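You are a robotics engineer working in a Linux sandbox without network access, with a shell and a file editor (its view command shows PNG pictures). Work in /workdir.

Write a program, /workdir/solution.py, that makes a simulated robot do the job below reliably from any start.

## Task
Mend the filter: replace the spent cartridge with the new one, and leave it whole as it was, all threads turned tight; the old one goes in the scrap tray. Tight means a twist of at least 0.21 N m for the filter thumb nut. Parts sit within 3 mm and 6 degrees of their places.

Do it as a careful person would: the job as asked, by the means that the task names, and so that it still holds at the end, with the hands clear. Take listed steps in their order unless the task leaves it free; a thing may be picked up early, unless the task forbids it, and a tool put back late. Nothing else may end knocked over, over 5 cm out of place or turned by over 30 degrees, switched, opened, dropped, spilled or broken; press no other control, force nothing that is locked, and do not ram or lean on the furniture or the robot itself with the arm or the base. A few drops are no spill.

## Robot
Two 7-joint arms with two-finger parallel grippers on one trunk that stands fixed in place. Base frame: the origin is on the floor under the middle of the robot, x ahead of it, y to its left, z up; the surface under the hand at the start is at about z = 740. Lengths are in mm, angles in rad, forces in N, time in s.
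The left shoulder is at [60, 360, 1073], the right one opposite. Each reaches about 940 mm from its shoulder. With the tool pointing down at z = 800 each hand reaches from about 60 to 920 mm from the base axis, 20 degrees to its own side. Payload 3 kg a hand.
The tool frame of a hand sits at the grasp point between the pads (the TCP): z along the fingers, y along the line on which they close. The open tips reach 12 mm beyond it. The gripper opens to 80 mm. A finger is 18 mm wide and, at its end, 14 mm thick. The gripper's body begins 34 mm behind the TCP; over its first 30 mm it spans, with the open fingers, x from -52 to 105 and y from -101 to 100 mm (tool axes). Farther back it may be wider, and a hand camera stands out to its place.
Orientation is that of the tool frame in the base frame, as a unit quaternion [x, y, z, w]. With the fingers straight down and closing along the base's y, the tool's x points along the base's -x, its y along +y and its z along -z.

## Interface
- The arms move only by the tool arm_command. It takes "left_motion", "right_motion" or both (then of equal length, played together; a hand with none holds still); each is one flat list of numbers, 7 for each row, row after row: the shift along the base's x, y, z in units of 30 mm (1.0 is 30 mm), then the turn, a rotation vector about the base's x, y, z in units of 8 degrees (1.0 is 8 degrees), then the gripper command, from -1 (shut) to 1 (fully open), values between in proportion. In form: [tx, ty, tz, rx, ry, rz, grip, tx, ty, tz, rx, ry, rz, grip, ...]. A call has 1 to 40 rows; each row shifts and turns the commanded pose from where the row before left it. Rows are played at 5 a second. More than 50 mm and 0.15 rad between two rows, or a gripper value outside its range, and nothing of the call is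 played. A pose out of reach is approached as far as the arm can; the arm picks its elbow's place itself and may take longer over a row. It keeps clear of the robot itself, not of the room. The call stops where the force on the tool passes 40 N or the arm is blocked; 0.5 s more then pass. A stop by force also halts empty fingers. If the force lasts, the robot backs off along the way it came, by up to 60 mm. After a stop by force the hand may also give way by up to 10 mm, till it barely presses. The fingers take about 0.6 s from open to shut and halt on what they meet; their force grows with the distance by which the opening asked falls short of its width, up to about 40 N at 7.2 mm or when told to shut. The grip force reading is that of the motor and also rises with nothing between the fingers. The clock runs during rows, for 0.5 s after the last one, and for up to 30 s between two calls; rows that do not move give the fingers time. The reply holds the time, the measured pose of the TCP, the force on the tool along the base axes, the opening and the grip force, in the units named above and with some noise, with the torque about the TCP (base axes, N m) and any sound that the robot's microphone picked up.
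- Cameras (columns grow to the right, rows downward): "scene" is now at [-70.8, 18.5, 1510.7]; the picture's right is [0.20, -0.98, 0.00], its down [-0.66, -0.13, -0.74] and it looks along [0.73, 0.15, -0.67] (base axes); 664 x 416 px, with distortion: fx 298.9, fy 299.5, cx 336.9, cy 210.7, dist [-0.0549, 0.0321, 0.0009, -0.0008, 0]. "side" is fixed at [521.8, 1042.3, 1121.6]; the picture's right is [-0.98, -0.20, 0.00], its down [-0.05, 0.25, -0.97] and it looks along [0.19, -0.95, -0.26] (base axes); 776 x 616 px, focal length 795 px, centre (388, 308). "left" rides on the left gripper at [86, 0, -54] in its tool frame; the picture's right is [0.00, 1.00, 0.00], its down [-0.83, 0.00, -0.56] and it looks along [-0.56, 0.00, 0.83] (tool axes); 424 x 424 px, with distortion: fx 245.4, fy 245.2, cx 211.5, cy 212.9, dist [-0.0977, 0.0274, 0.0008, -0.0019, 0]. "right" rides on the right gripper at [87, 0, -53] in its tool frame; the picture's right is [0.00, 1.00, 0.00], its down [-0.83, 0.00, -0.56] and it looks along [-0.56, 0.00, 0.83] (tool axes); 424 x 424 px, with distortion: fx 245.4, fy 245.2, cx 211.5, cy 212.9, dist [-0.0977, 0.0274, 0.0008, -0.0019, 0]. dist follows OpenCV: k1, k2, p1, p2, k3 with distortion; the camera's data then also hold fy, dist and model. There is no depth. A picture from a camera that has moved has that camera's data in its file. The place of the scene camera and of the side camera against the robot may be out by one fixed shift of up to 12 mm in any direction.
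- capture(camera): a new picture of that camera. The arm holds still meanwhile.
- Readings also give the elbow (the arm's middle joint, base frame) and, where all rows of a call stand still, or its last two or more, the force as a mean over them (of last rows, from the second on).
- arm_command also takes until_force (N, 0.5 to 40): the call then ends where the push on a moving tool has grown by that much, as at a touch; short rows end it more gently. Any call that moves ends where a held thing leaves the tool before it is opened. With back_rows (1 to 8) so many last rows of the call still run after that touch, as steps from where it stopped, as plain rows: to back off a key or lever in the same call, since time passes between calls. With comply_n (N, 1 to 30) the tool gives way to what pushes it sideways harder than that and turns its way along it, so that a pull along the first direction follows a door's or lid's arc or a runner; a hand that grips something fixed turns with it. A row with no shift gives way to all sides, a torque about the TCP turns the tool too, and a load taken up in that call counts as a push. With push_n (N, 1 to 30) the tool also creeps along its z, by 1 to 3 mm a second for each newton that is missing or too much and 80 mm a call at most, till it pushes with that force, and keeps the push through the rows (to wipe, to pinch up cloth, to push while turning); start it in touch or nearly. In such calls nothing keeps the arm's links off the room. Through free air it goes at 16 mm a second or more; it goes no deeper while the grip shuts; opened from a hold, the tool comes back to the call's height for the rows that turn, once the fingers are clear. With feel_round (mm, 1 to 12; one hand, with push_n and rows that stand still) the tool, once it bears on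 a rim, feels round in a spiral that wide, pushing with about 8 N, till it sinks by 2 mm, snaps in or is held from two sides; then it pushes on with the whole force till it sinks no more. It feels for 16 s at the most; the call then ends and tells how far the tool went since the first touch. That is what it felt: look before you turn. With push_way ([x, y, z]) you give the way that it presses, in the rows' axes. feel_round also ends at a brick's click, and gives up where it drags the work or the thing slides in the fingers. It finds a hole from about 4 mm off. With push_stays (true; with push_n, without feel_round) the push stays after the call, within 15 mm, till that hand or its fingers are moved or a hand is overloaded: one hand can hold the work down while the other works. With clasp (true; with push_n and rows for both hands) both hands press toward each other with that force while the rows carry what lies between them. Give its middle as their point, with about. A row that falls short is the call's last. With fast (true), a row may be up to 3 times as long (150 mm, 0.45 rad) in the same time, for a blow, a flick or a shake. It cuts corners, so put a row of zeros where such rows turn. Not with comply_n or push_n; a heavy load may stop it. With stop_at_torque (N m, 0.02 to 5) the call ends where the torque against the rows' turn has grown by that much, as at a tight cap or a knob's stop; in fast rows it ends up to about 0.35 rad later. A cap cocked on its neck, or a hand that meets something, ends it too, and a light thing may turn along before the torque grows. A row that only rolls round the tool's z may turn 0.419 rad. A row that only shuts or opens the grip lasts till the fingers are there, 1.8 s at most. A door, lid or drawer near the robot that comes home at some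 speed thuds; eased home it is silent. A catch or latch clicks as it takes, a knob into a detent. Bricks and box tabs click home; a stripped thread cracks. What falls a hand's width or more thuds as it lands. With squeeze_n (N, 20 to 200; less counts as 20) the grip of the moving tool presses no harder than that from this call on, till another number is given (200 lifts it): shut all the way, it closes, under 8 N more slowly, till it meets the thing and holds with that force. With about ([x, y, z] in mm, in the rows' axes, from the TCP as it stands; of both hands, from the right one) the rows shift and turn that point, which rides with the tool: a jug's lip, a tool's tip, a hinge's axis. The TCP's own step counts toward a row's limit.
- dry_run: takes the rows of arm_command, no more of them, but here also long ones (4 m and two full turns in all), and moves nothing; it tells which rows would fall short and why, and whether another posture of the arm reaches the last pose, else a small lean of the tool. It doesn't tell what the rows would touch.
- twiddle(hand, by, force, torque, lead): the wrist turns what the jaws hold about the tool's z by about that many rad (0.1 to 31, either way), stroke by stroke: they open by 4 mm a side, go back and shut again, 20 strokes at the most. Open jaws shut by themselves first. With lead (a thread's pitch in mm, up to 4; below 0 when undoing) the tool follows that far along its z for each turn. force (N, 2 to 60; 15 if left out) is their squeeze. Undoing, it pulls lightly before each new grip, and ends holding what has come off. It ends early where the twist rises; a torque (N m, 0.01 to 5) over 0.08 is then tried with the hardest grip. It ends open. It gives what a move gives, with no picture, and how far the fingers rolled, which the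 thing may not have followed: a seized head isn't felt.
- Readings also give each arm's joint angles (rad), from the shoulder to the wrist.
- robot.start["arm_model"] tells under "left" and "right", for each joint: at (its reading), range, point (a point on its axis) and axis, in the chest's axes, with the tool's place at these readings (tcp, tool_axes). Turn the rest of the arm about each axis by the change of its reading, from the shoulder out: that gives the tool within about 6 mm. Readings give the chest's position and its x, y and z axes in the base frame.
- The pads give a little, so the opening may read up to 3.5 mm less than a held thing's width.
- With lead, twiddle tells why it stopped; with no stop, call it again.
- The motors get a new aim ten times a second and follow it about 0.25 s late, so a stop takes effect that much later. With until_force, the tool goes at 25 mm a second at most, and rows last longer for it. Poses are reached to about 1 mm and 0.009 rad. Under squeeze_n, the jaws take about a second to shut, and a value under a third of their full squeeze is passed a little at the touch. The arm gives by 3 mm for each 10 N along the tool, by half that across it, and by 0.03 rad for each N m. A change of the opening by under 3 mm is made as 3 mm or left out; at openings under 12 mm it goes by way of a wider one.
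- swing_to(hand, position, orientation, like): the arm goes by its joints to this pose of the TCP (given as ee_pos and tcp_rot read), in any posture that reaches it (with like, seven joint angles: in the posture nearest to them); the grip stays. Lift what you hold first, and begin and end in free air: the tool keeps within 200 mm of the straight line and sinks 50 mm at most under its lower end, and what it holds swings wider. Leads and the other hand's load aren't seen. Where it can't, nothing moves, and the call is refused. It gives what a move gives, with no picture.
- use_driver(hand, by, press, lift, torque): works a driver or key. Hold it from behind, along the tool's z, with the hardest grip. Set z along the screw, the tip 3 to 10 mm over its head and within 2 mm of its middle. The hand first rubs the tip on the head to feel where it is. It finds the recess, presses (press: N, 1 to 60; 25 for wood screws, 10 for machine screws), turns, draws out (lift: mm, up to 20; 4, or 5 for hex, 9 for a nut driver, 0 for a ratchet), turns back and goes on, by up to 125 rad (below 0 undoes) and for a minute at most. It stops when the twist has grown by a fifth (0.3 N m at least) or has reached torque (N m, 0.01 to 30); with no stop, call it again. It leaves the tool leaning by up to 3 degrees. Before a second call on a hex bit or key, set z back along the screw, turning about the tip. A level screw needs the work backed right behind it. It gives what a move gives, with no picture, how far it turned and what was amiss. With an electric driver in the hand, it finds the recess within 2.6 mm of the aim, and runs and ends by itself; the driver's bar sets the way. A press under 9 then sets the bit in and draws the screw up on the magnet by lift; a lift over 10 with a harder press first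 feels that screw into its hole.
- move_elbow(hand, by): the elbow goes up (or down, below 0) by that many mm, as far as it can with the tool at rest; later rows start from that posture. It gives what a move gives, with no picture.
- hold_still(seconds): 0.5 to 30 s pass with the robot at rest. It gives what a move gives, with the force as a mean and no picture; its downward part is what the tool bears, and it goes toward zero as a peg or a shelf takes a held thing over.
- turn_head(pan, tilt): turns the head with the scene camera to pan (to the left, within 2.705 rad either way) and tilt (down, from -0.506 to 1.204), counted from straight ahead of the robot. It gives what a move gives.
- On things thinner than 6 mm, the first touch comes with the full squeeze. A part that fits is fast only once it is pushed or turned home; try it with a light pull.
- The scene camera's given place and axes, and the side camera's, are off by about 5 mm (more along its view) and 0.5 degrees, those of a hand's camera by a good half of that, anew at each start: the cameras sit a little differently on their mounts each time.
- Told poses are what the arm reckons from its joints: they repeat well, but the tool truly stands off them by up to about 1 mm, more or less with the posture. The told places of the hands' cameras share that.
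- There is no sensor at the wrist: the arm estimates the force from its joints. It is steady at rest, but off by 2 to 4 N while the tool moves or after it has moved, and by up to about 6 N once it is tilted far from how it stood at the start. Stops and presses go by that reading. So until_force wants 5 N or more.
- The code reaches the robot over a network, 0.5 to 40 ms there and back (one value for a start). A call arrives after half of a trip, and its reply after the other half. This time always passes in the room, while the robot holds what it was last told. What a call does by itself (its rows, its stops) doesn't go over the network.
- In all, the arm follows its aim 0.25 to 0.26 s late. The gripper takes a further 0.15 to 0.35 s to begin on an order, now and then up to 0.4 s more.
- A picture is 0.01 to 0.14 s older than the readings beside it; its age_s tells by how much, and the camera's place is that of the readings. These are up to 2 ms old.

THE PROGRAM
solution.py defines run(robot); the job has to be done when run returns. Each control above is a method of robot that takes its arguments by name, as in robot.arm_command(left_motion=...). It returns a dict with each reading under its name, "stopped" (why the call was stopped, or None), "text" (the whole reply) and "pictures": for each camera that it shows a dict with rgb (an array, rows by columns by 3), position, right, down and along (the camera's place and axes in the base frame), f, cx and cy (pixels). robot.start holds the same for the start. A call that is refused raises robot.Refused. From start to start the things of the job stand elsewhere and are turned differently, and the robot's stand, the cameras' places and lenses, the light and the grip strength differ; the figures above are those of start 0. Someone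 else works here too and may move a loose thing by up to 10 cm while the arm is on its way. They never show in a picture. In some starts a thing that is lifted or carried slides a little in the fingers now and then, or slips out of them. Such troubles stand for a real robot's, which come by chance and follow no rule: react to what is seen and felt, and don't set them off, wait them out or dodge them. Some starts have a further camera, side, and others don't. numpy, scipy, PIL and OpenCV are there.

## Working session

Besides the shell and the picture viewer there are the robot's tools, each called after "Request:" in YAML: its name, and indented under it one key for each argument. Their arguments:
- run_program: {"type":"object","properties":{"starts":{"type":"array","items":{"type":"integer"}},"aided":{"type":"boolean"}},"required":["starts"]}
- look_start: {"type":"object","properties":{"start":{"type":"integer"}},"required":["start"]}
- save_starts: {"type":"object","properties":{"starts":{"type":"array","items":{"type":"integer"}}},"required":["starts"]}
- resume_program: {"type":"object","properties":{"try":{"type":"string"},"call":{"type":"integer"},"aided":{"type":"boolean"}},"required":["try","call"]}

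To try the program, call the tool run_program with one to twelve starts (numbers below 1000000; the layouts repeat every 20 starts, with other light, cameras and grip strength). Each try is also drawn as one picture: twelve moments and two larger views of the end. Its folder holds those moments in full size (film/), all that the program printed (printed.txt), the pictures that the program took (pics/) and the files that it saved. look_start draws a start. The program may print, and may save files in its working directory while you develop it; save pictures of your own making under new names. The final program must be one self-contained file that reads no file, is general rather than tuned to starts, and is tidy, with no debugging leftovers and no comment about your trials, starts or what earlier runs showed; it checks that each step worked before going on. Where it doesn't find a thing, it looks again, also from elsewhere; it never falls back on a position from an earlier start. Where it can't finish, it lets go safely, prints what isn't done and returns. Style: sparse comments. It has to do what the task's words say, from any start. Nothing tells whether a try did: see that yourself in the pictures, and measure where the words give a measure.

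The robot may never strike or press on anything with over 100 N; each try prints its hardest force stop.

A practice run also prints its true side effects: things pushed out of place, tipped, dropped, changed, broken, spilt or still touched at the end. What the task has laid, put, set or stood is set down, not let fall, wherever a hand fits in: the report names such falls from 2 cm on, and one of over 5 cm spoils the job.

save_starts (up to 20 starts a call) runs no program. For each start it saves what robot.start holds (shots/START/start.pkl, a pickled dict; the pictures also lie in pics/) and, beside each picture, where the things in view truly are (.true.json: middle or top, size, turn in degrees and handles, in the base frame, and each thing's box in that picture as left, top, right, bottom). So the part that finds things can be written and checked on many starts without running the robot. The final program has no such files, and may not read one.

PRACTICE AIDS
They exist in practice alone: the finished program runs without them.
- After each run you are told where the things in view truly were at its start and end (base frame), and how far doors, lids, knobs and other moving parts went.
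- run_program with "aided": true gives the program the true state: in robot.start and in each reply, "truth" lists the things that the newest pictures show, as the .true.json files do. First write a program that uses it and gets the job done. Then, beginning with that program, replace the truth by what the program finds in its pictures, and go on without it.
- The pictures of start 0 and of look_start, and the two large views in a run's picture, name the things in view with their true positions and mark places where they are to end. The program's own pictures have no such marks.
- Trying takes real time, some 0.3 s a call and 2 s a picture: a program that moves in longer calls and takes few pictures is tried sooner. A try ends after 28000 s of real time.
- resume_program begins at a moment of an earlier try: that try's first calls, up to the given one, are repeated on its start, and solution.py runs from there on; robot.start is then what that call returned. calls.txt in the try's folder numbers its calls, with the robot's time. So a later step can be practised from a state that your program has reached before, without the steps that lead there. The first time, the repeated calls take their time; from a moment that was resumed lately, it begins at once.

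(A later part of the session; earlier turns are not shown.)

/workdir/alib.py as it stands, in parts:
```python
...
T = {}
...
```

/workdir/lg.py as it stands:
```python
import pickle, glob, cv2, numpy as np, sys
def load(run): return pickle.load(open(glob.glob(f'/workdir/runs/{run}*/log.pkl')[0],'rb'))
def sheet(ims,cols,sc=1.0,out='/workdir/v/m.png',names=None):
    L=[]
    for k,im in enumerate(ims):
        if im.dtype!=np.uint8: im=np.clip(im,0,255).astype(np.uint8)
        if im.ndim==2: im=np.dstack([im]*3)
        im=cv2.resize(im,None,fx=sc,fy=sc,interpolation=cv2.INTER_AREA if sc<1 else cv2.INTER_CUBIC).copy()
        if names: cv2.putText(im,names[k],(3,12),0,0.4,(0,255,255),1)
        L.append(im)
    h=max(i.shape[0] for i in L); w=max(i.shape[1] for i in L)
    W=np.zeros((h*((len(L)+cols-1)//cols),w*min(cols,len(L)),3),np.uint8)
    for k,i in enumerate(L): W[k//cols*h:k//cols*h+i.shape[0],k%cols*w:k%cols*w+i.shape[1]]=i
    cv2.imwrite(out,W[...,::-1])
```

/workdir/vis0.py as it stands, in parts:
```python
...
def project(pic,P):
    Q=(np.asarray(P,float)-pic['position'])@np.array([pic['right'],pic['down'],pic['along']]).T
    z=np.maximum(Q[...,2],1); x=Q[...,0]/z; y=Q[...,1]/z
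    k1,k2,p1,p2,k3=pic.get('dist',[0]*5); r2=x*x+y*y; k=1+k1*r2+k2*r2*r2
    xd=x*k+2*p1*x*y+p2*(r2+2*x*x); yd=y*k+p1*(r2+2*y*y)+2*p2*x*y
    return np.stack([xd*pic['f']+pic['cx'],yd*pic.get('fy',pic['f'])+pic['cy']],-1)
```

View /workdir/v/m.png

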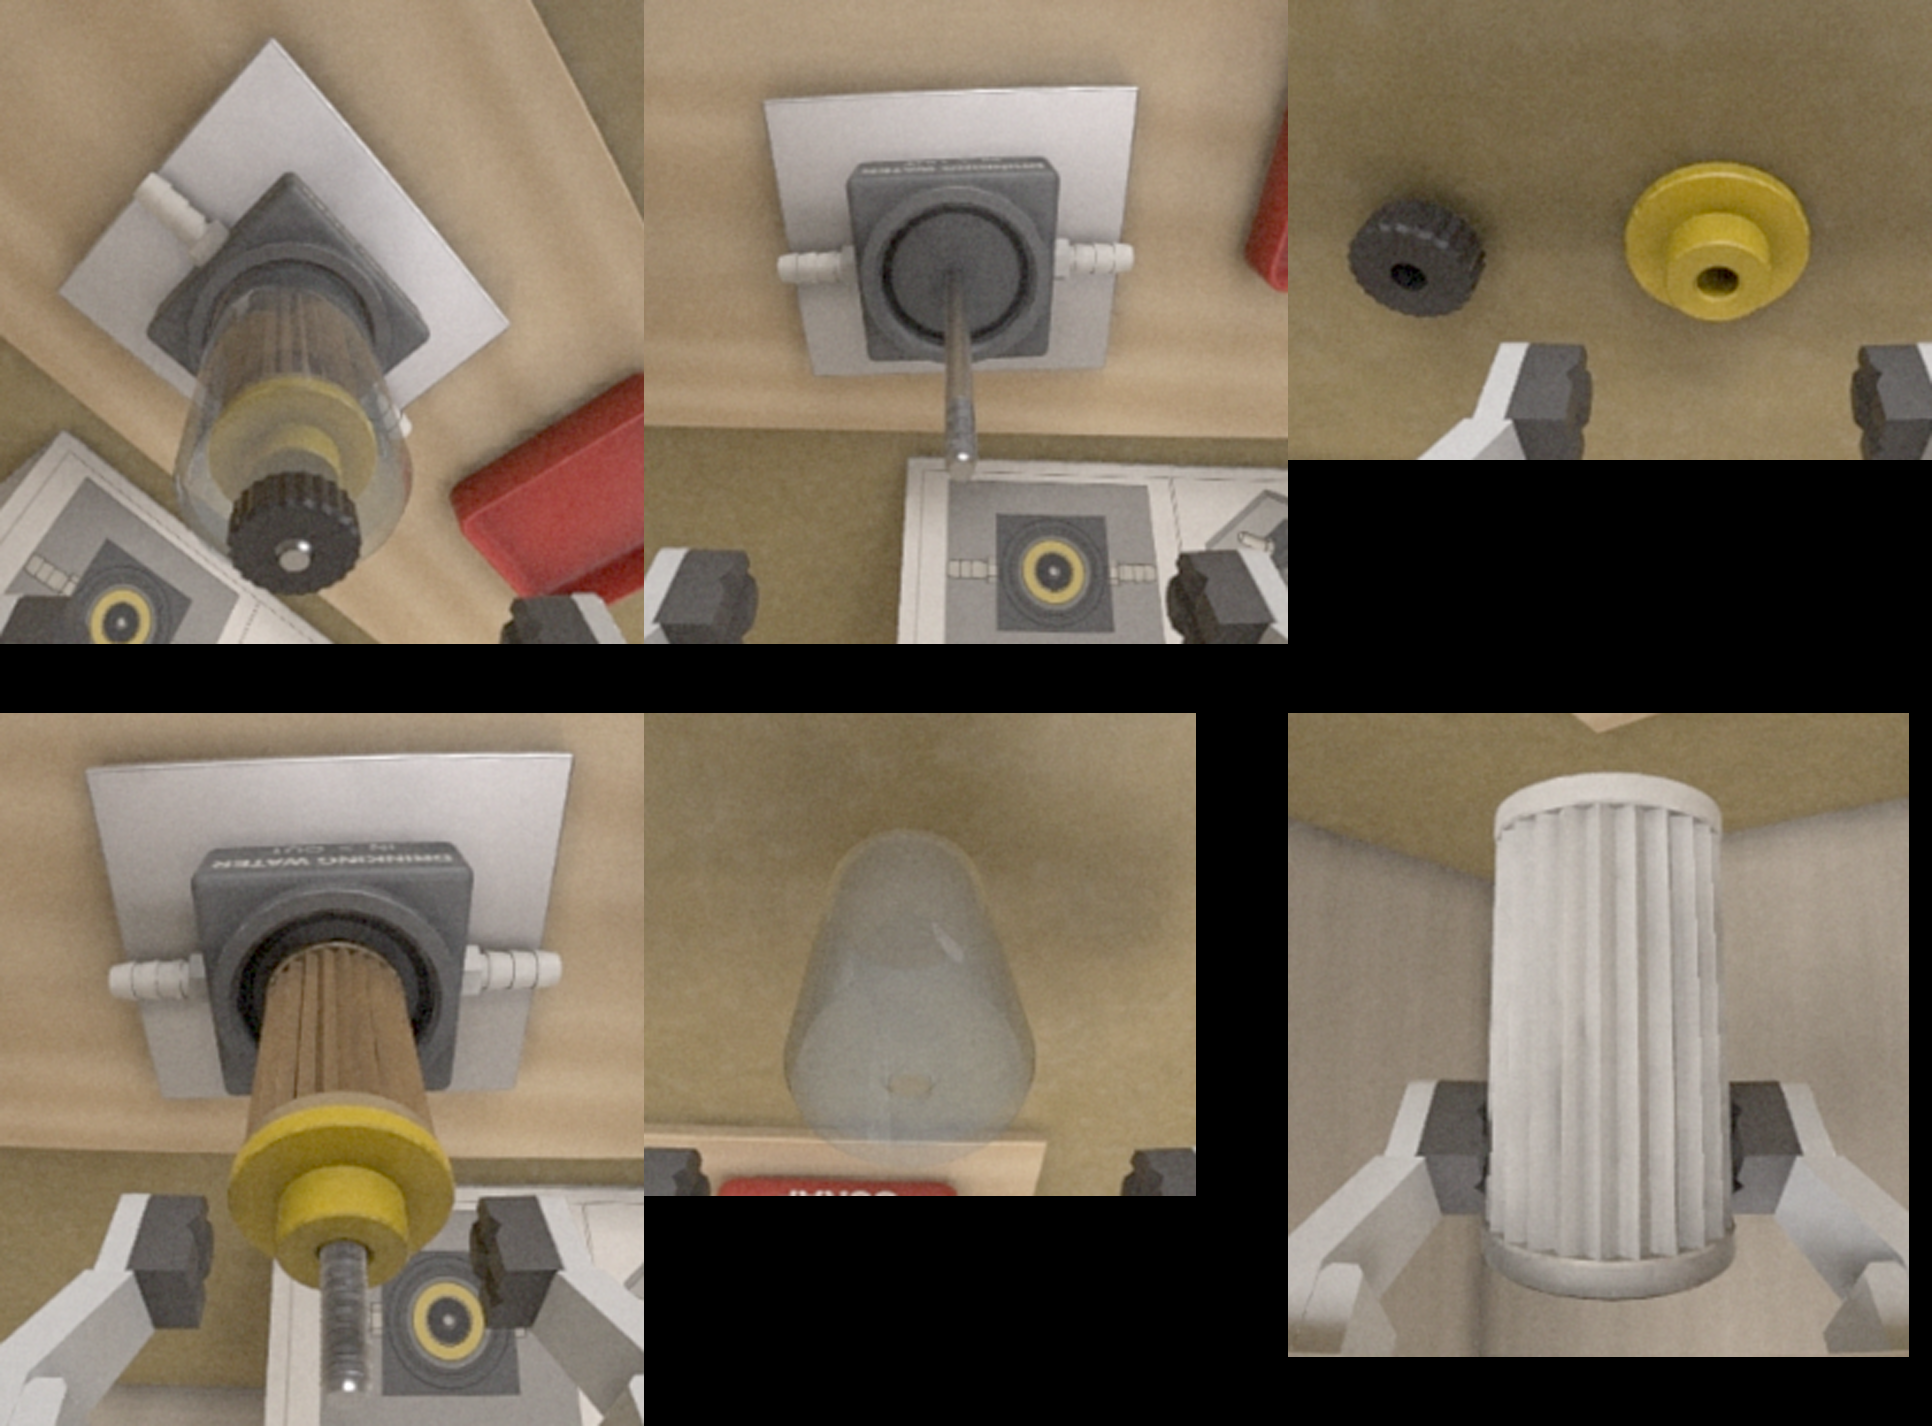

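```bash
mkdir -p /workdir/src && cd /workdir && cat > src/core.py <<'EOF'
from collections import namedtuple

import cv2
import numpy as np
from scipy.spatial.transform import Rotation as Rot

UP = np.array([0.0, 0.0, 1.0])

# Mixes of the log colour channels in which a thing stands out from what is behind it.
LIGHT, DARK = (0.33, 0.34, 0.33), (-0.33, -0.34, -0.33)
BLUE, YELLOW, RED = (-0.6, -0.4, 1.0), (0.5, 0.5, -1.0), (1.0, -1.0, 0.0)

Edges = namedtuple('Edges', 'pixel normal length signed')


def unit(v):
    return v / np.maximum(np.linalg.norm(v, axis=-1, keepdims=True), 1e-9)


def heading(degrees):
    a = np.radians(degrees)
    return np.stack([np.cos(a), np.sin(a), 0 * a], -1)


class View:
    """A picture with its camera; a hand's own fingers and palm are masked out."""

    def __init__(self, pic, mount=(0,) * 6, opening=None):
        self.told = np.array(pic['position'], float), np.array([pic['right'], pic['down'], pic['along']], float)
        self.focal = np.array([pic['f'], pic.get('fy', pic['f'])])
        self.centre = np.array([pic['cx'], pic['cy']])
        self.dist = np.array(pic.get('dist', [0.0] * 5), float)
        self.log = np.log(np.asarray(pic['rgb'], np.float32) + 10)
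        self.free = np.zeros(self.log.shape[:2], bool)
        self.free[2:-2, 2:-2] = True
        if opening is not None:
            rows, cols = np.indices(self.free.shape)
            self.free &= (rows < 380) & ((rows < 268) | (abs(cols - self.centre[0]) < 1.15 * opening - 14))
        self.cache = {}
        self.remount(mount)

    def remount(self, mount):
        eye, axes = self.told
        self.eye = eye + np.asarray(mount[:3]) @ axes
        self.axes = Rot.from_rotvec(mount[3:]).as_matrix() @ axes

    def local(self, points):
        return (points - self.eye) @ self.axes.T

    def pixel(self, local):
        depth = np.maximum(local[..., 2], 5)
        x, y = np.clip(local[..., 0] / depth, -2, 2), np.clip(local[..., 1] / depth, -2, 2)
        k1, k2, p1, p2 = self.dist[:4]
        r2 = x * x + y * y
        k = 1 + r2 * (k1 + k2 * r2)
        return np.stack([x * k + 2 * p1 * x * y + p2 * (r2 + 2 * x * x),
                         y * k + 2 * p2 * x * y + p1 * (r2 + 2 * y * y)], -1) * self.focal + self.centre

    def project(self, points):
        return self.pixel(self.local(np.asarray(points, float)))

    def rays(self, pixels):
        flat = cv2.undistortPoints(((pixels - self.centre) / self.focal).reshape(-1, 1, 2), np.eye(3), self.dist)
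        return np.c_[flat[:, 0], np.ones(len(flat))] @ self.axes

    def index(self, pixels):
        h, w = self.free.shape
        at = np.rint(pixels).astype(int)
        return np.clip(at[..., 1], 0, h - 1), np.clip(at[..., 0], 0, w - 1)

    def shade(self, mix, blur):
        if (mix, blur) not in self.cache:
            self.cache[mix, blur] = cv2.GaussianBlur(self.log @ np.float32(mix), (0, 0), blur)
        return self.cache[mix, blur]

    def slope(self, mix, blur):
        """Gradient of a colour mix, scaled so that a step edge peaks at its own height."""
        if (mix, blur, 'slope') not in self.cache:
            down, right = np.gradient(self.shade(mix, blur))
            self.cache[mix, blur, 'slope'] = np.dstack([right, down]) * np.float32(2.5 * np.hypot(blur, 1))
        return self.cache[mix, blur, 'slope']

    def edges(self, point, tangent, outward, facing, signed):
        """Projects edge elements (camera axes); `facing` counts their faces that look at the camera."""
        plane = np.cross(tangent, point)
        plane *= np.where(np.sum(plane * outward, -1, keepdims=True) < 0, -1, 1)
        size = np.hypot(plane[..., 0], plane[..., 1]) + 1e-9
        length = self.focal[0] * size / np.maximum(point[..., 2], 5) ** 2
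        return Edges(self.pixel(point), plane[..., :2] / size[..., None], length * (facing > 0), signed & (facing == 1))


class Turned:
    """Rims and flanks of a solid of revolution; its pose is (centre, axis).

    A rim is (radius, height, normal of one face, of the other, part of the outline), the normals in
    degrees from outward toward the axis' direction. A flank is (radius, from, to, part of the outline).
    """

    def __init__(self, mix, contrast, rims=(), flanks=(), upright=False):
        self.mix, self.contrast, self.upright = mix, contrast, upright
        rows = []
        for r, z, a, b, outline in rims:
            n = int(np.clip(2 * r, 12, 36))
            rows += [(r, z, (k + 0.5) * 360 / n, a, b, 0, 2 * np.pi * r / n, outline) for k in range(n)]
        for r, low, high, outline in flanks:
            n = int(np.clip((high - low) / 5, 2, 14))
            step = (high - low) / n
            rows += [(r, low + (k + 0.5) * step, 0, 0, 0, side, step, outline) for k in range(n) for side in (-1, 1)]
        self.r, self.z, angle, a, b, self.side, self.step, outline = np.array(rows, float).T
        self.outline = outline > 0
        self.round, self.a, self.b = (heading(x).T[:2] for x in (angle, a, b))

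    def edges(self, view, poses):
        centre = view.local(poses[:, :3])
        axis = (np.tile(UP, (len(poses), 1)) if self.upright else unit(poses[:, 3:])) @ view.axes.T
        height = -np.sum(centre * axis, 1, keepdims=True)
        toward = -centre - height * axis
        away = np.linalg.norm(toward, axis=1, keepdims=True) + 1e-6
        frame = np.stack([toward / away, np.cross(axis, toward / away), axis], 1)
        flank = self.side != 0
        c = np.where(flank, np.minimum(self.r / away, 1), self.round[0])
        s = np.where(flank, self.side * np.sqrt(1 - c * c), self.round[1])
        a, b = (n[0] * (away * c - self.r) + n[1] * (height - self.z) > 0 for n in (self.a, self.b))
        facing = np.where(flank, away > self.r, a.astype(int) + b)

        def vector(out, around, along):
            return np.stack([out * c - around * s, out * s + around * c, along + 0 * c], -1) @ frame
        return view.edges(centre[:, None] + vector(self.r, 0, self.z), vector(0, self.step * ~flank, self.step * flank),
                          vector(self.a[0] + self.b[0], 0, self.a[1] + self.b[1]), facing, self.outline)


class Slab:
    """Outline of a level box; its pose is (centre of the foot, direction of its length)."""

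    def __init__(self, mix, contrast, length, width, low, high, corner=0.0, count=12):
        self.mix, self.contrast = mix, contrast
        rows = []
        for turn, half, span in ((0, length, width), (90, width, length), (180, length, width), (270, width, length)):
            out, along = heading(turn), heading(turn + 90)
            step = (span - 2 * corner) / count
            for k in np.arange(count) - (count - 1) / 2:
                rows += [(out * half / 2 + along * k * step + z * UP, along * step, out, face)
                         for z, face in ((low, -UP), (high, UP))]
        self.parts = np.array(rows).transpose(1, 0, 2)

    def edges(self, view, poses):
        x = unit(poses[:, 3:] * [1, 1, 0])
        frame = np.stack([x, np.cross(UP, x), UP + 0 * x], 1) @ view.axes.T
        point, tangent, a, b = (p @ frame for p in self.parts)
        point = point + view.local(poses[:, :3])[:, None]
        facing = (np.sum(a * point, -1) < 0).astype(int) + (np.sum(b * point, -1) < 0)
        return view.edges(point, tangent, a + b, facing % 2, True)


def agreement(shape, view, poses, blur):
    """How well the picture bears out the shape at each pose: about 0 for clutter, 1 at best."""
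    poses = np.atleast_2d(poses)
    if len(poses) > 1500:
        return np.concatenate([agreement(shape, view, p, blur) for p in np.array_split(poses, len(poses) // 1000 + 1)])
    total, seen, whole = 0, 0, 0
    for piece in shape:
        e = piece.edges(view, poses)
        at = view.index(e.pixel)
        slope = np.where(e.signed[..., None], view.slope(piece.mix, blur)[at], view.slope(LIGHT, blur)[at])
        across, power = -np.sum(slope * e.normal, -1), np.sum(slope * slope, -1)
        match = np.where(e.signed, across * abs(across) / (power + piece.contrast ** 2),
                         (2 * across * across - power) / (power + 0.01))
        weight = e.length * np.where(e.signed, 1, 0.35)
        total += np.sum(weight * view.free[at] * match, 1)
        seen += np.sum(weight * view.free[at], 1)
        whole += np.sum(weight, 1)
    return total / np.maximum(seen, 0.75 * whole + 1e-6)


def nearest_edges(view, piece, e, reach):
    """For each element, the distance along its normal to the picture's edge, and a weight."""
    steps = np.arange(-reach, reach + 0.1, 0.5)
    at = (e.pixel[0][:, None] + steps[:, None] * e.normal[0][:, None]).astype(np.float32)
    blur = 1.0 if reach < 5 else 1.5
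    own, grey = (-np.sum(cv2.remap(view.slope(mix, blur), at, None, cv2.INTER_LINEAR) * e.normal[0][:, None], -1)
                 for mix in (piece.mix, LIGHT))
    strength = np.where(e.signed[0][:, None], own / piece.contrast, abs(grey) / 0.1)
    left, mid, right = strength[:, :-2], strength[:, 1:-1], strength[:, 2:]
    peaks = np.where((mid > left) & (mid >= right), mid * np.exp(-(steps[1:-1] / reach) ** 2), 0)
    best = np.arange(len(at)), peaks.argmax(1)
    left, mid, right = left[best], mid[best], right[best]
    offset = steps[1:-1][best[1]] + 0.25 * np.clip((right - left) / np.maximum(2 * mid - left - right, 1e-6), -1, 1)
    weight = np.minimum(e.length[0] / 4, 1) * np.where(e.signed[0], 1, 0.35) * view.free[view.index(e.pixel[0])]
    return offset, weight, (peaks[best] > 0) * mid * mid / (mid * mid + 1)


def settle(model, start, spread, reaches=(6, 4, 3, 2.5)):
    """Robust least squares of a model's edges onto the pictures' edges.

    model(x) lists (view, piece, edges); `spread` says how far each of x may stray from `start`.
    Returns x and the share of the edges that found their match.
    """
    start, spread = np.array(start, float), np.array(spread, float)
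    x, loose = start.copy(), np.flatnonzero(spread)
    for reach in reaches:
        now = model(x)
        offset, weight, clear = (np.concatenate(c) for c in zip(*(nearest_edges(*item, reach) for item in now)))
        slopes = []
        for k in loose:
            nudged = model(x + np.eye(len(x))[k] * spread[k] * 1e-3)
            slopes.append(1e3 * np.concatenate([np.sum((b.pixel[0] - a.pixel[0]) * a.normal[0], -1)
                                                for (_, _, a), (_, _, b) in zip(now, nudged)]))
        slopes = np.array(slopes).T
        step = np.zeros(len(loose))
        for scale in (reach / 2, reach / 3, reach / 4, reach / 4):
            w = weight * clear / (1 + ((offset - slopes @ step) / scale) ** 2) ** 2
            step = np.linalg.solve(slopes.T @ (w[:, None] * slopes) + np.eye(len(loose)),
                                   slopes.T @ (w * offset) - (x - start)[loose] / spread[loose])
        x[loose] += step * spread[loose]
    return x, np.sum(weight * clear * (abs(offset - slopes @ step) < 1.3)) / max(np.sum(weight), 1e-6)


def outline(shape, views, pose):
    return [(view, piece, piece.edges(view, np.asarray(pose, float)[None])) for view in views for piece in shape]
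EOF
cat > dv.py <<'EOF'
import sys; sys.path.insert(0,'/workdir/src')
from lg import *
import time
np.set_printoptions(precision=2,suppress=True,linewidth=200)
def draw(rgb,items,sc=3,crop=True,gamma=0.7):
    im=(255*(rgb/255.)**gamma).astype(np.uint8)
    im=cv2.resize(im,None,fx=sc,fy=sc,interpolation=cv2.INTER_CUBIC); pts=[]
    for v,p,e in items:
        for px,n,l,s in zip(e.pixel[0],e.normal[0],e.length[0],np.broadcast_to(e.signed,e.length.shape)[0]):
            if l>0 and abs(px).max()<2000:
                c=(px+0.5)*sc-0.5; cv2.circle(im,tuple(np.rint(c).astype(int)),1,(0,255,0) if s else (0,200,255),-1); pts.append(c)
    if crop and pts:
        a=np.clip(np.min(pts,0)-30,0,im.shape[1]-40).astype(int); b=(np.maximum(np.max(pts,0)+30,a+40)).astype(int)
        im=im[a[1]:b[1],a[0]:b[0]]
    return im
EOF
cat > t1.py <<'EOF'
from dv import *
from core import *
def nut(r=14.2,b=4.0): return Turned(DARK,0.2,[(r,-8,-90,0,1),(r,8,0,90,1),(b,8,90,180,0)],[(r,-8,8,1)],upright=True)
for run in ('005_start0','006_start1','006_start2','006_start3','006_start4'):
    L=load(run); E=[e for e in L if e['tag'] in('calib',)]
    V=[View(e['pic'],opening=e['w']) for e in E]; h=E[0]['all']['filter head']; c=np.array(h['centre'])
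    def model(x):
        for v in V: v.remount(x[:6])
        hd=heading(x[9]); 
        return outline([Slab(BLUE,0.15,x[10],x[11],0,x[12]),],V,np.r_[x[6:8],749+x[8],hd])+outline([nut(x[13],x[14])],V,np.r_[x[6:8],896+x[8],UP])
    x0=np.r_[np.zeros(6),c[:2],0,h['yaw'],130,130,6,14.2,4]
    t=time.time()
    x,q=settle(model,x0,[3,3,3,.01,.01,.01,5,5,0,5,5,5,3,1,1],reaches=(10,8,6,4,3,2.5,2.5))
    x[3:6]=x[3:6]; print(run,E[0]['hand'],'mount',x[:3],np.degrees(x[3:6]),'dxy',x[6:8]-c[:2],'yaw',round(x[9]-h['yaw'],2),'dims',x[10:],round(q,2),round(time.time()-t,1))
    if run=='006_start1':
        M=model(x); sheet([draw(e['pic']['rgb'],[m for m in M if m[0] is v],2) for e,v in zip(E,V)],4)
EOF
python t1.py
```

```text
005_start0 left mount [-2.13  1.77 -4.18] [-0.12 -0.01 -0.17] dxy [ 0.41 -0.87] yaw -0.9 dims [149.11 129.47   9.22  13.3    4.09] 0.65 0.5
006_start1 left mount [-2.6   1.66 -2.25] [-0.09  0.04 -0.16] dxy [0.39 0.84] yaw -0.3 dims [149.87 130.46   8.59  13.09   4.24] 0.62 0.4
006_start2 left mount [-0.37 -0.25 -0.47] [ 0.57 -0.14 -0.11] dxy [-0.92  1.16] yaw -0.14 dims [148.38 128.06  10.4   13.44   4.16] 0.58 0.5
006_start3 left mount [-0.25  1.9  -0.77] [-0.1   0.08 -0.02] dxy [1.09 0.87] yaw 0.52 dims [147.46 128.62  11.06  13.86   3.8 ] 0.65 0.4
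006_start4 left mount [-0.04 -0.05  2.79] [-0.08  0.05  0.04] dxy [-1.17 -0.97] yaw 0.04 dims [148.99 129.11   9.63  13.22   4.2 ] 0.63 0.4
```

View /workdir/v/m.png

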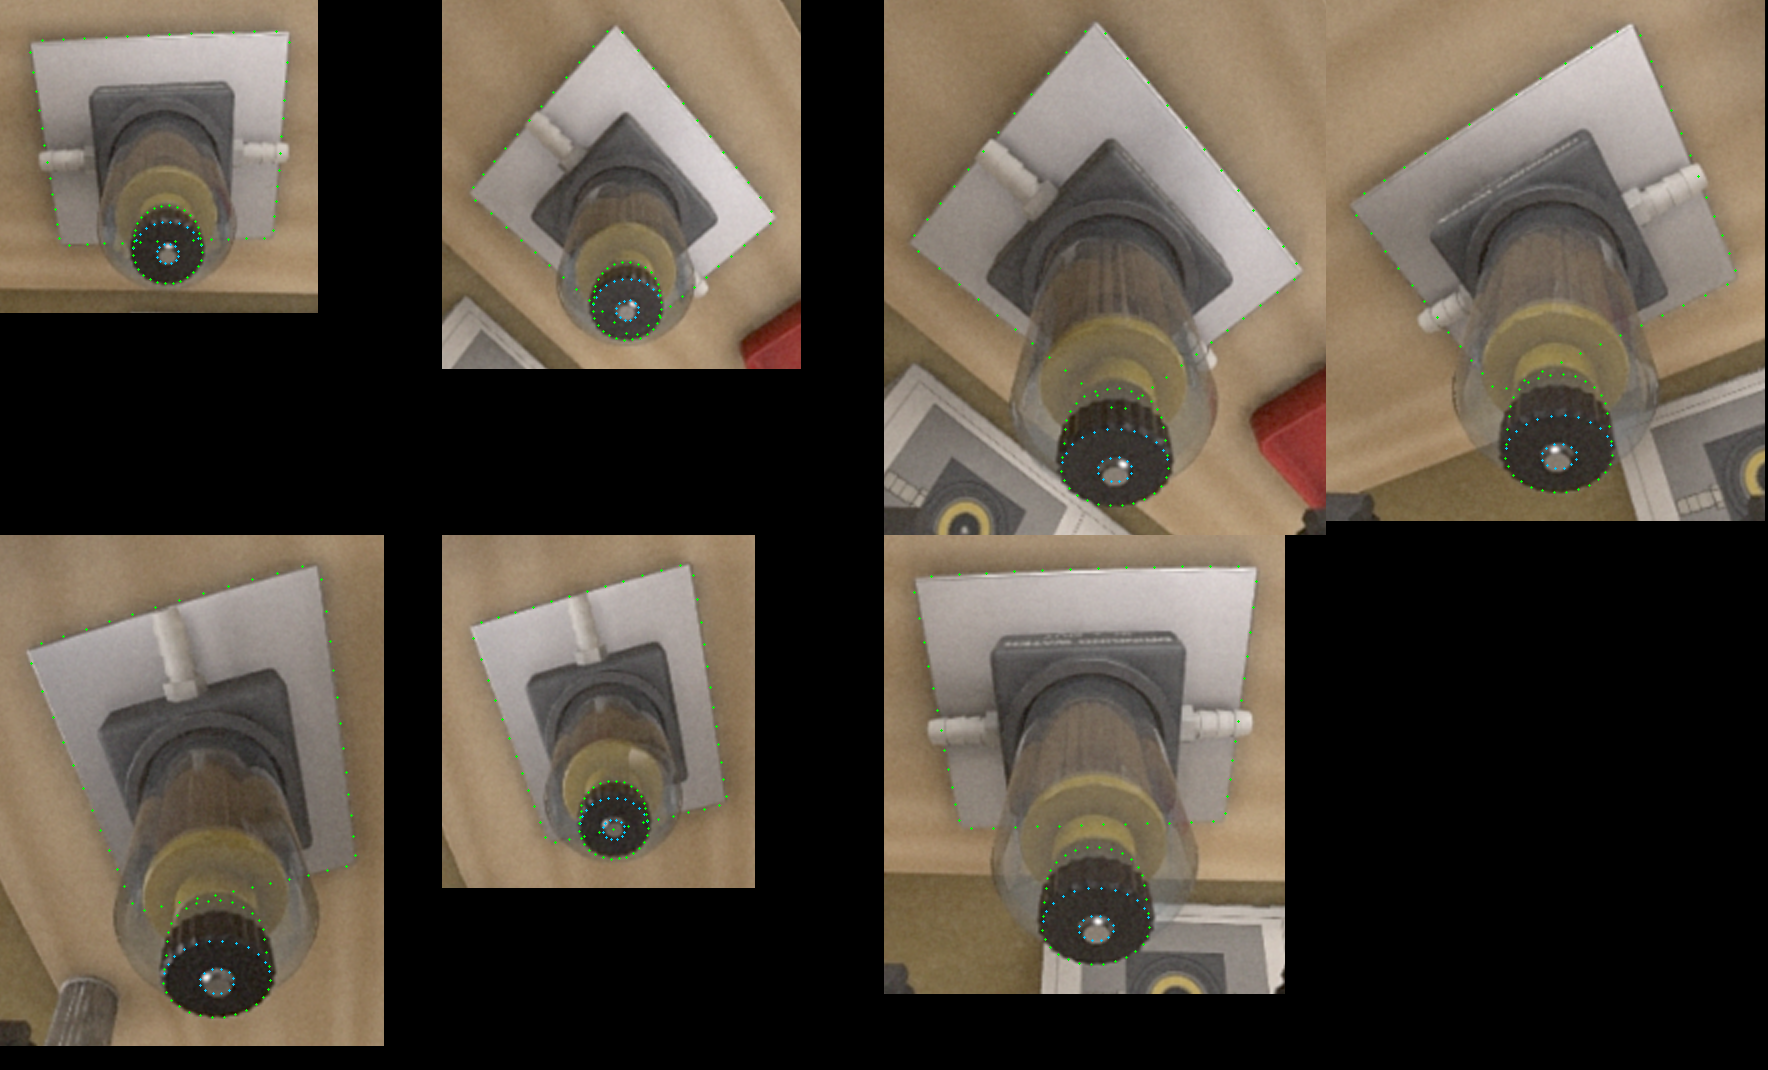

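```bash
cd /workdir; python -c "
from lg import *
L=load('006_start1'); L4=load('006_start4')
S=pickle.load(open('shots/0/start.pkl','rb'))
import json
b=[t for t in json.load(open('shots/0/pics/000_side.true.json'))['things'] if t['name']=='filter thumb nut'][0]['box']; print(b)
s=S['pictures']['side']['rgb'][b[1]-10:b[3]+40,b[0]-20:b[2]+20]
ims=[L[10]['pic']['rgb'][250:350,160:280], L[55]['pic']['rgb'][250:360,160:280], L[5]['pic']['rgb'][190:290,160:280],L[61]['pic']['rgb'][250:360,160:280],cv2.resize(s,None,fx=2,fy=2,interpolation=cv2.INTER_CUBIC),L[12]['pic']['rgb'][190:290,160:280]]
ims=[np.clip(255*(i/160.)**0.6,0,255) for i in ims]
sheet(ims,3,5)
"
```

```text
[379, 271, 403, 288]
```

View /workdir/v/m.png

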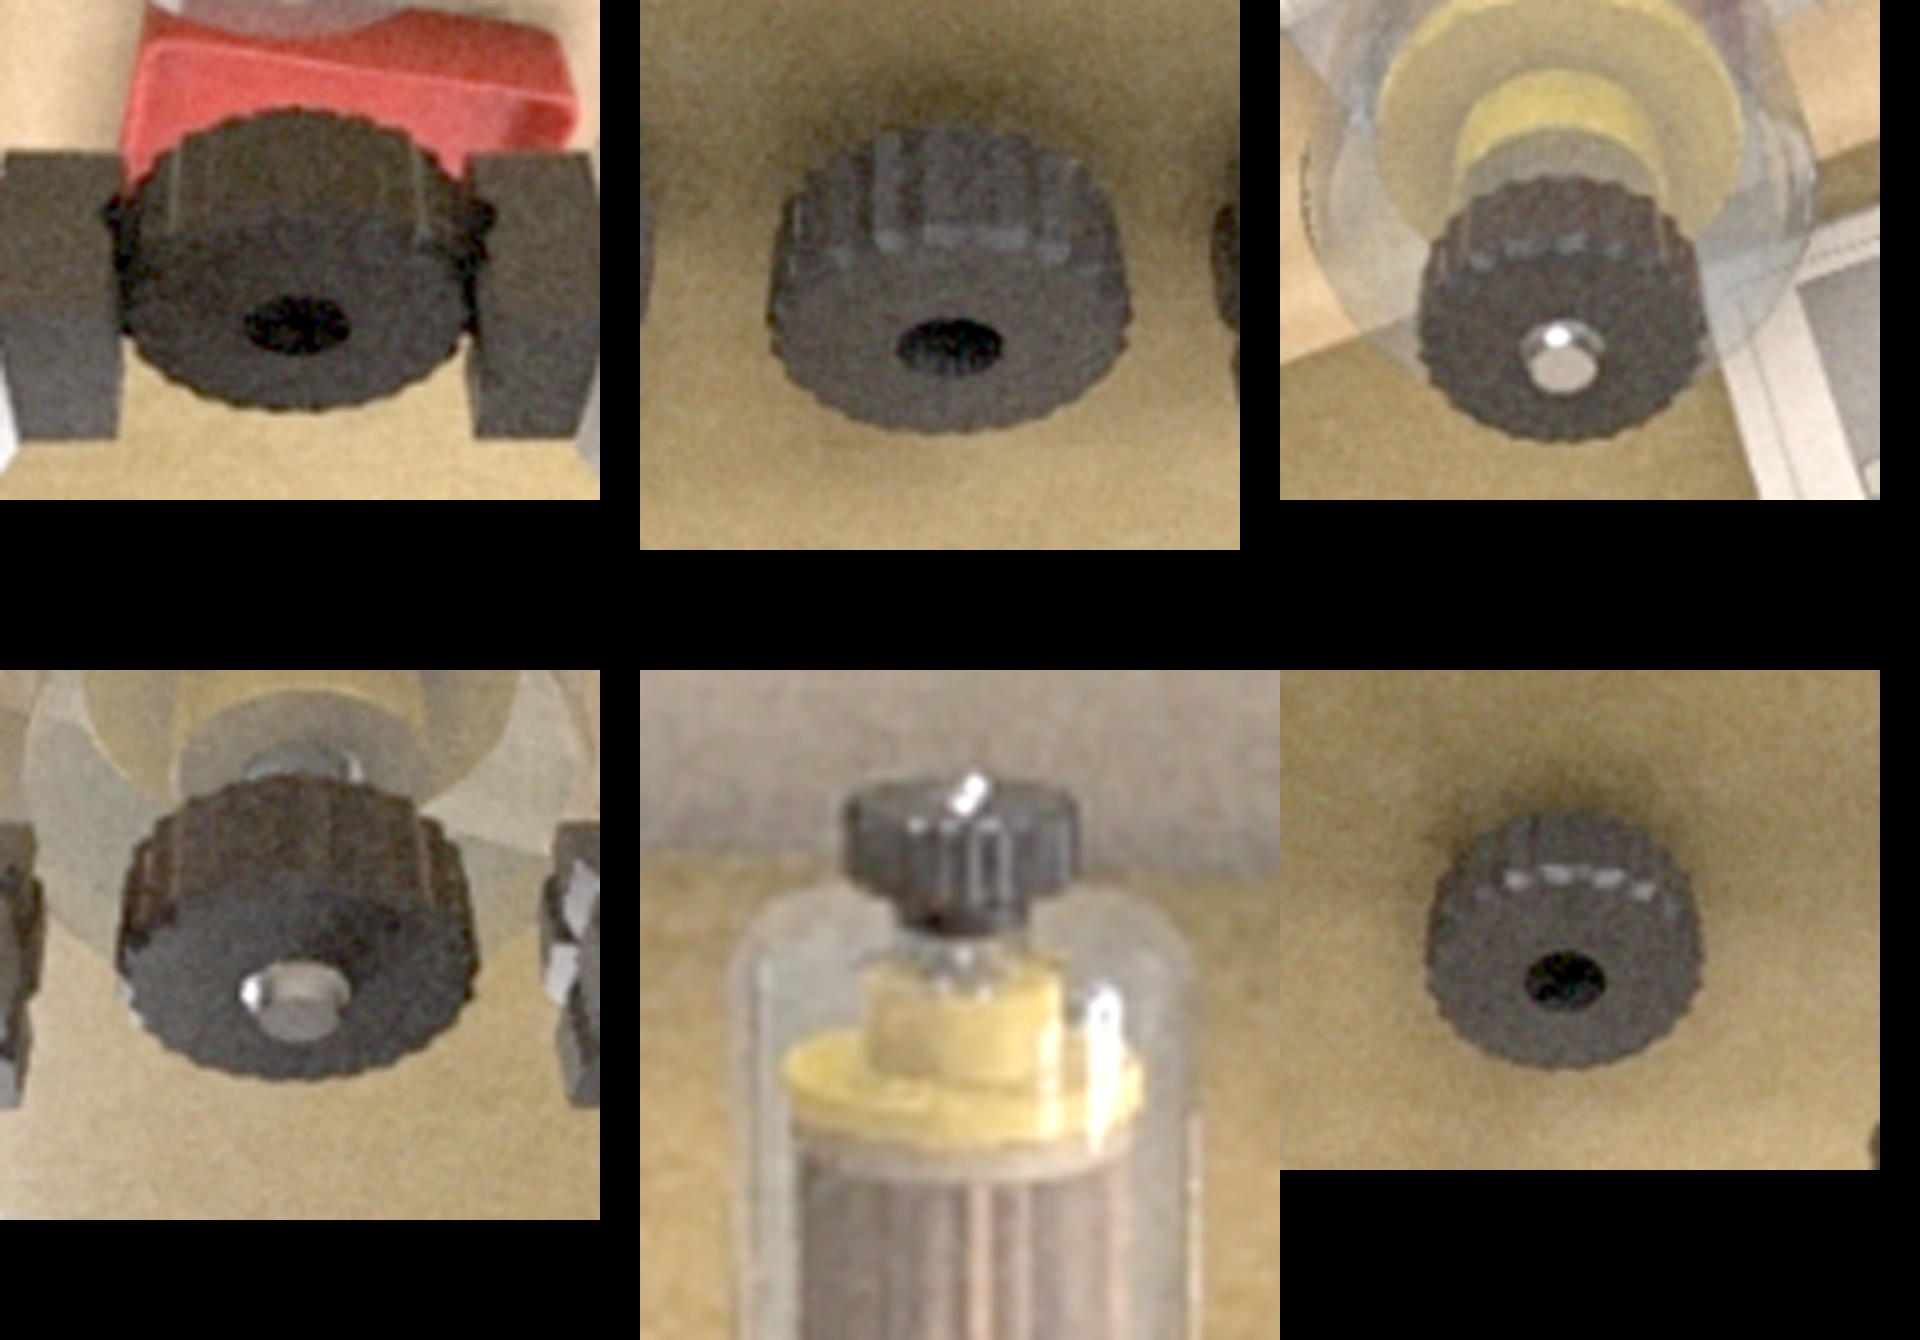

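```bash
cd /workdir; cat > t2.py <<'EOF'
from dv import *
from core import *
def nut(r,lo,hi,b): return Turned(DARK,0.2,[(r,lo,-90,0,1),(r,hi,0,90,1),(b,8.5,90,180,0)],[(r,lo,hi,1)],upright=True)
CAL={}
for run in ('005_start0','006_start1','006_start2','006_start3','006_start4'):
    L=load(run); E=[e for e in L if e['tag'] in('calib',)]
    V=[View(e['pic'],opening=e['w']) for e in E]; h=E[0]['all']['filter head']; c=np.array(h['centre'])
    def model(x):
        for v in V: v.remount(x[:6])
        hd=heading(x[9]); 
        return outline([Slab(BLUE,0.15,150,130,x[10],x[11]),Slab(DARK,0.2,x[15],x[16],8,x[17],corner=6,count=8)],V,np.r_[x[6:8],749+x[8],hd])+outline([nut(x[12],x[13],x[14],3.8)],V,np.r_[x[6:8],896+x[8],UP])
    x0=np.r_[np.zeros(6),c[:2],0,h['yaw'],0,8,13.7,-2,7.5,80,80,42]
    t=time.time()
    x,q=settle(model,x0,[3,3,3,.01,.01,.01,5,5,0,5,0,3,1,2,0,5,5,5],reaches=(10,8,6,4,3,2.5,2.5))
    CAL[run]=x[:10]
    print(run,'mount',x[:3],np.degrees(x[3:6]),'dxy',x[6:8]-c[:2],'yaw',round(x[9]-h['yaw'],2),'dims',x[10:],round(q,2),round(time.time()-t,1))
    if run=='006_start1':
        M=model(x); sheet([draw(e['pic']['rgb'],[m for m in M if m[0] is v],2) for e,v in zip(E,V)],4)
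pickle.dump(CAL,open('cal.pkl','wb'))
EOF
python t2.py
```

```text
005_start0 mount [-2.2   2.29 -4.66] [-0.21  0.   -0.16] dxy [ 0.4  -0.96] yaw -0.87 dims [ 0.    8.61 14.08 -1.51  7.5  79.57 79.95 38.75] 0.69 0.7
006_start1 mount [-2.42  2.86 -1.63] [-0.31  0.08 -0.13] dxy [0.41 0.78] yaw -0.26 dims [ 0.    8.69 14.07 -1.06  7.5  78.98 78.59 39.99] 0.68 0.5
006_start2 mount [-0.21 -0.31 -1.5 ] [ 0.55 -0.11 -0.07] dxy [-0.65  1.13] yaw -0.23 dims [ 0.    8.53 13.92 -1.67  7.5  78.05 78.74 40.46] 0.67 0.5
006_start3 mount [-0.23  1.7  -1.95] [-0.13  0.11 -0.06] dxy [1.07 0.87] yaw 0.46 dims [ 0.    8.26 14.25 -1.22  7.5  79.04 78.28 40.62] 0.72 0.5
006_start4 mount [0.01 0.72 2.17] [-0.21  0.07  0.07] dxy [-1.11 -1.05] yaw 0.09 dims [ 0.    8.87 14.15 -1.29  7.5  79.34 79.26 39.31] 0.71 0.5
```

View /workdir/v/m.png

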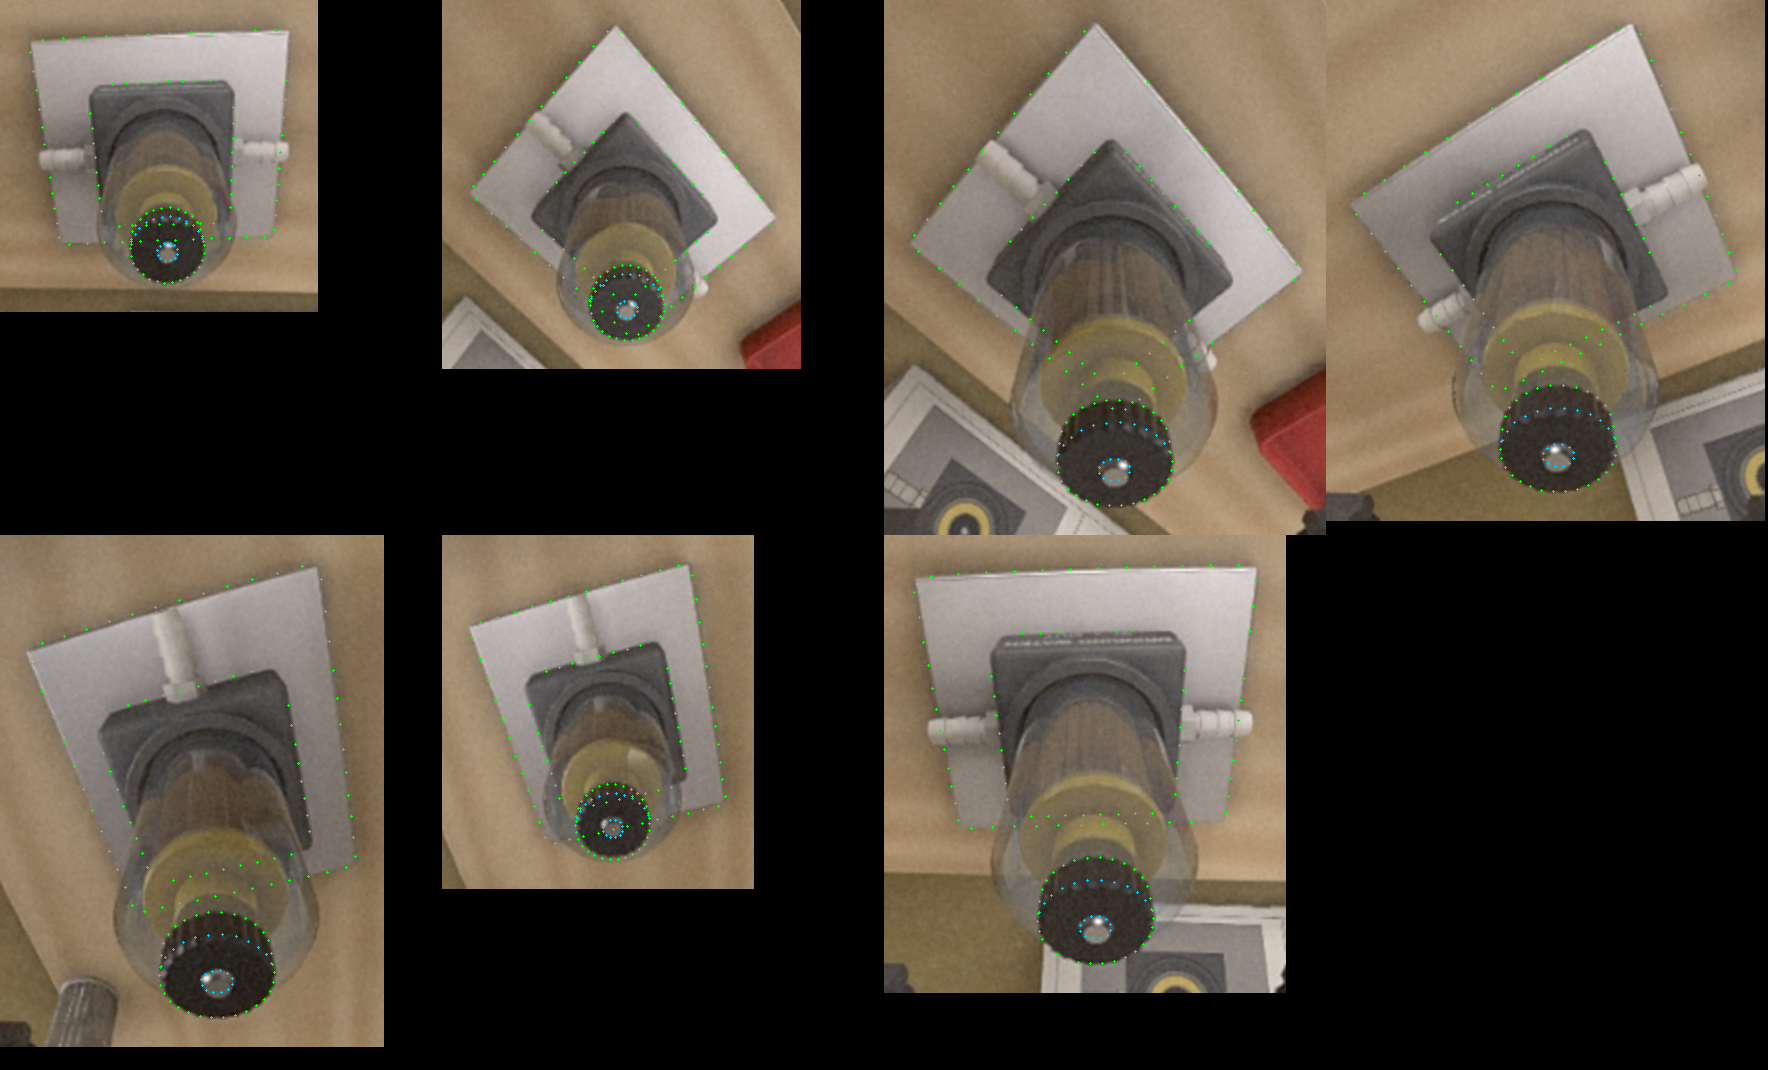

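```bash
cd /workdir; cat > t3.py <<'EOF'
from dv import *
from core import *
CAL=pickle.load(open('cal.pkl','rb'))
def plate(d): 
    R,t,r,b,top=d
    return [Turned(YELLOW,0.25,[(R,-7.7,-90,0,1),(R,t,0,90,1),(r,top,0,90,0),(b,8,90,180,0)],[(R,-8,t,1),(r,t,top,0)])]
def cart(d):
    R,r,b,h=d
    return [Turned(BLUE,0.2,[(R,-h,-90,0,1),(R,h,0,90,1),(b,37.5,90,180,0)],[(r,-33,33,1)])]
def bowl(d):
    R,top,r2,b=d
    return [Turned(BLUE,0.07,[(R,-48.5,-90,0,1),(R,top,0,45,1),(r2,48.5,45,90,1)],[(R,-48.5,top,1)])]
ims=[]
for n,f,d0,sp in (('pressure plate',plate,[22,-3,11.5,4.7,7.7],[1,2,1,1,1]),('new cartridge',cart,[21,20.5,6,37.3],[1,1,2,1]),('filter bowl',bowl,[27.5,42,22,5],[2,4,4,0])):
  for run in ('006_start1','006_start2','006_start3','006_start4'):
    L=load(run); E=[e for e in L if e['tag'].endswith(n) and e['tag'].split()[0] in('left','far','near','around','tilted') and e['all'][n]['centre'][2]<800 and e['all'][n]['tilt']<3]
    if not E: continue
    c=np.array(E[-1]['all'][n]['centre']); E=[e for e in E if np.linalg.norm(e['all'][n]['centre']-c)<1.5]
    V=[View(e['pic'],CAL[run][:6],opening=e['w']) for e in E]
    if n=='new cartridge': c[2]=786.5
    if n=='filter bowl': c[2]=788.5
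    model=lambda x: outline(f(x[3:]),V,np.r_[x[:3],UP])
    x,q=settle(model,np.r_[c,d0],[3,3,1]+sp,reaches=(8,6,4,3,2.5,2.5))
    print(n,run,len(E),'d',x[:3]-c,'dims',x[3:],round(q,2))
    M=model(x)
    if run in('006_start1','006_start4'): ims+=[draw(e['pic']['rgb'],[m for m in M if m[0] is v],2) for e,v in zip(E,V)]
sheet(ims,7)
EOF
python t3.py
```

```text
pressure plate 006_start1 4 d [0.77 1.37 0.48] dims [22.28 -2.97 11.32  4.45  8.65] 0.71
pressure plate 006_start2 3 d [-1.44 -0.52  0.  ] dims [22.06 -3.28 12.02  4.45  7.91] 0.7
pressure plate 006_start4 4 d [-2.15 -0.02  0.85] dims [22.16 -3.04 12.05  4.48  8.02] 0.7
new cartridge 006_start1 4 d [1.51 0.54 0.33] dims [20.84 20.64  5.53 37.51] 0.54
new cartridge 006_start2 4 d [-1.04  0.66 -1.27] dims [21.17 20.54  5.44 37.44] 0.51
new cartridge 006_start4 4 d [-1.92 -0.42  0.57] dims [21.02 20.7   5.62 37.6 ] 0.57
filter bowl 006_start1 4 d [ 0.44  0.27 -0.47] dims [26.84 48.26 21.49  5.  ] 0.44
filter bowl 006_start4 3 d [-1.61 -0.95  1.15] dims [27.42 46.33 26.28  5.  ] 0.52
```

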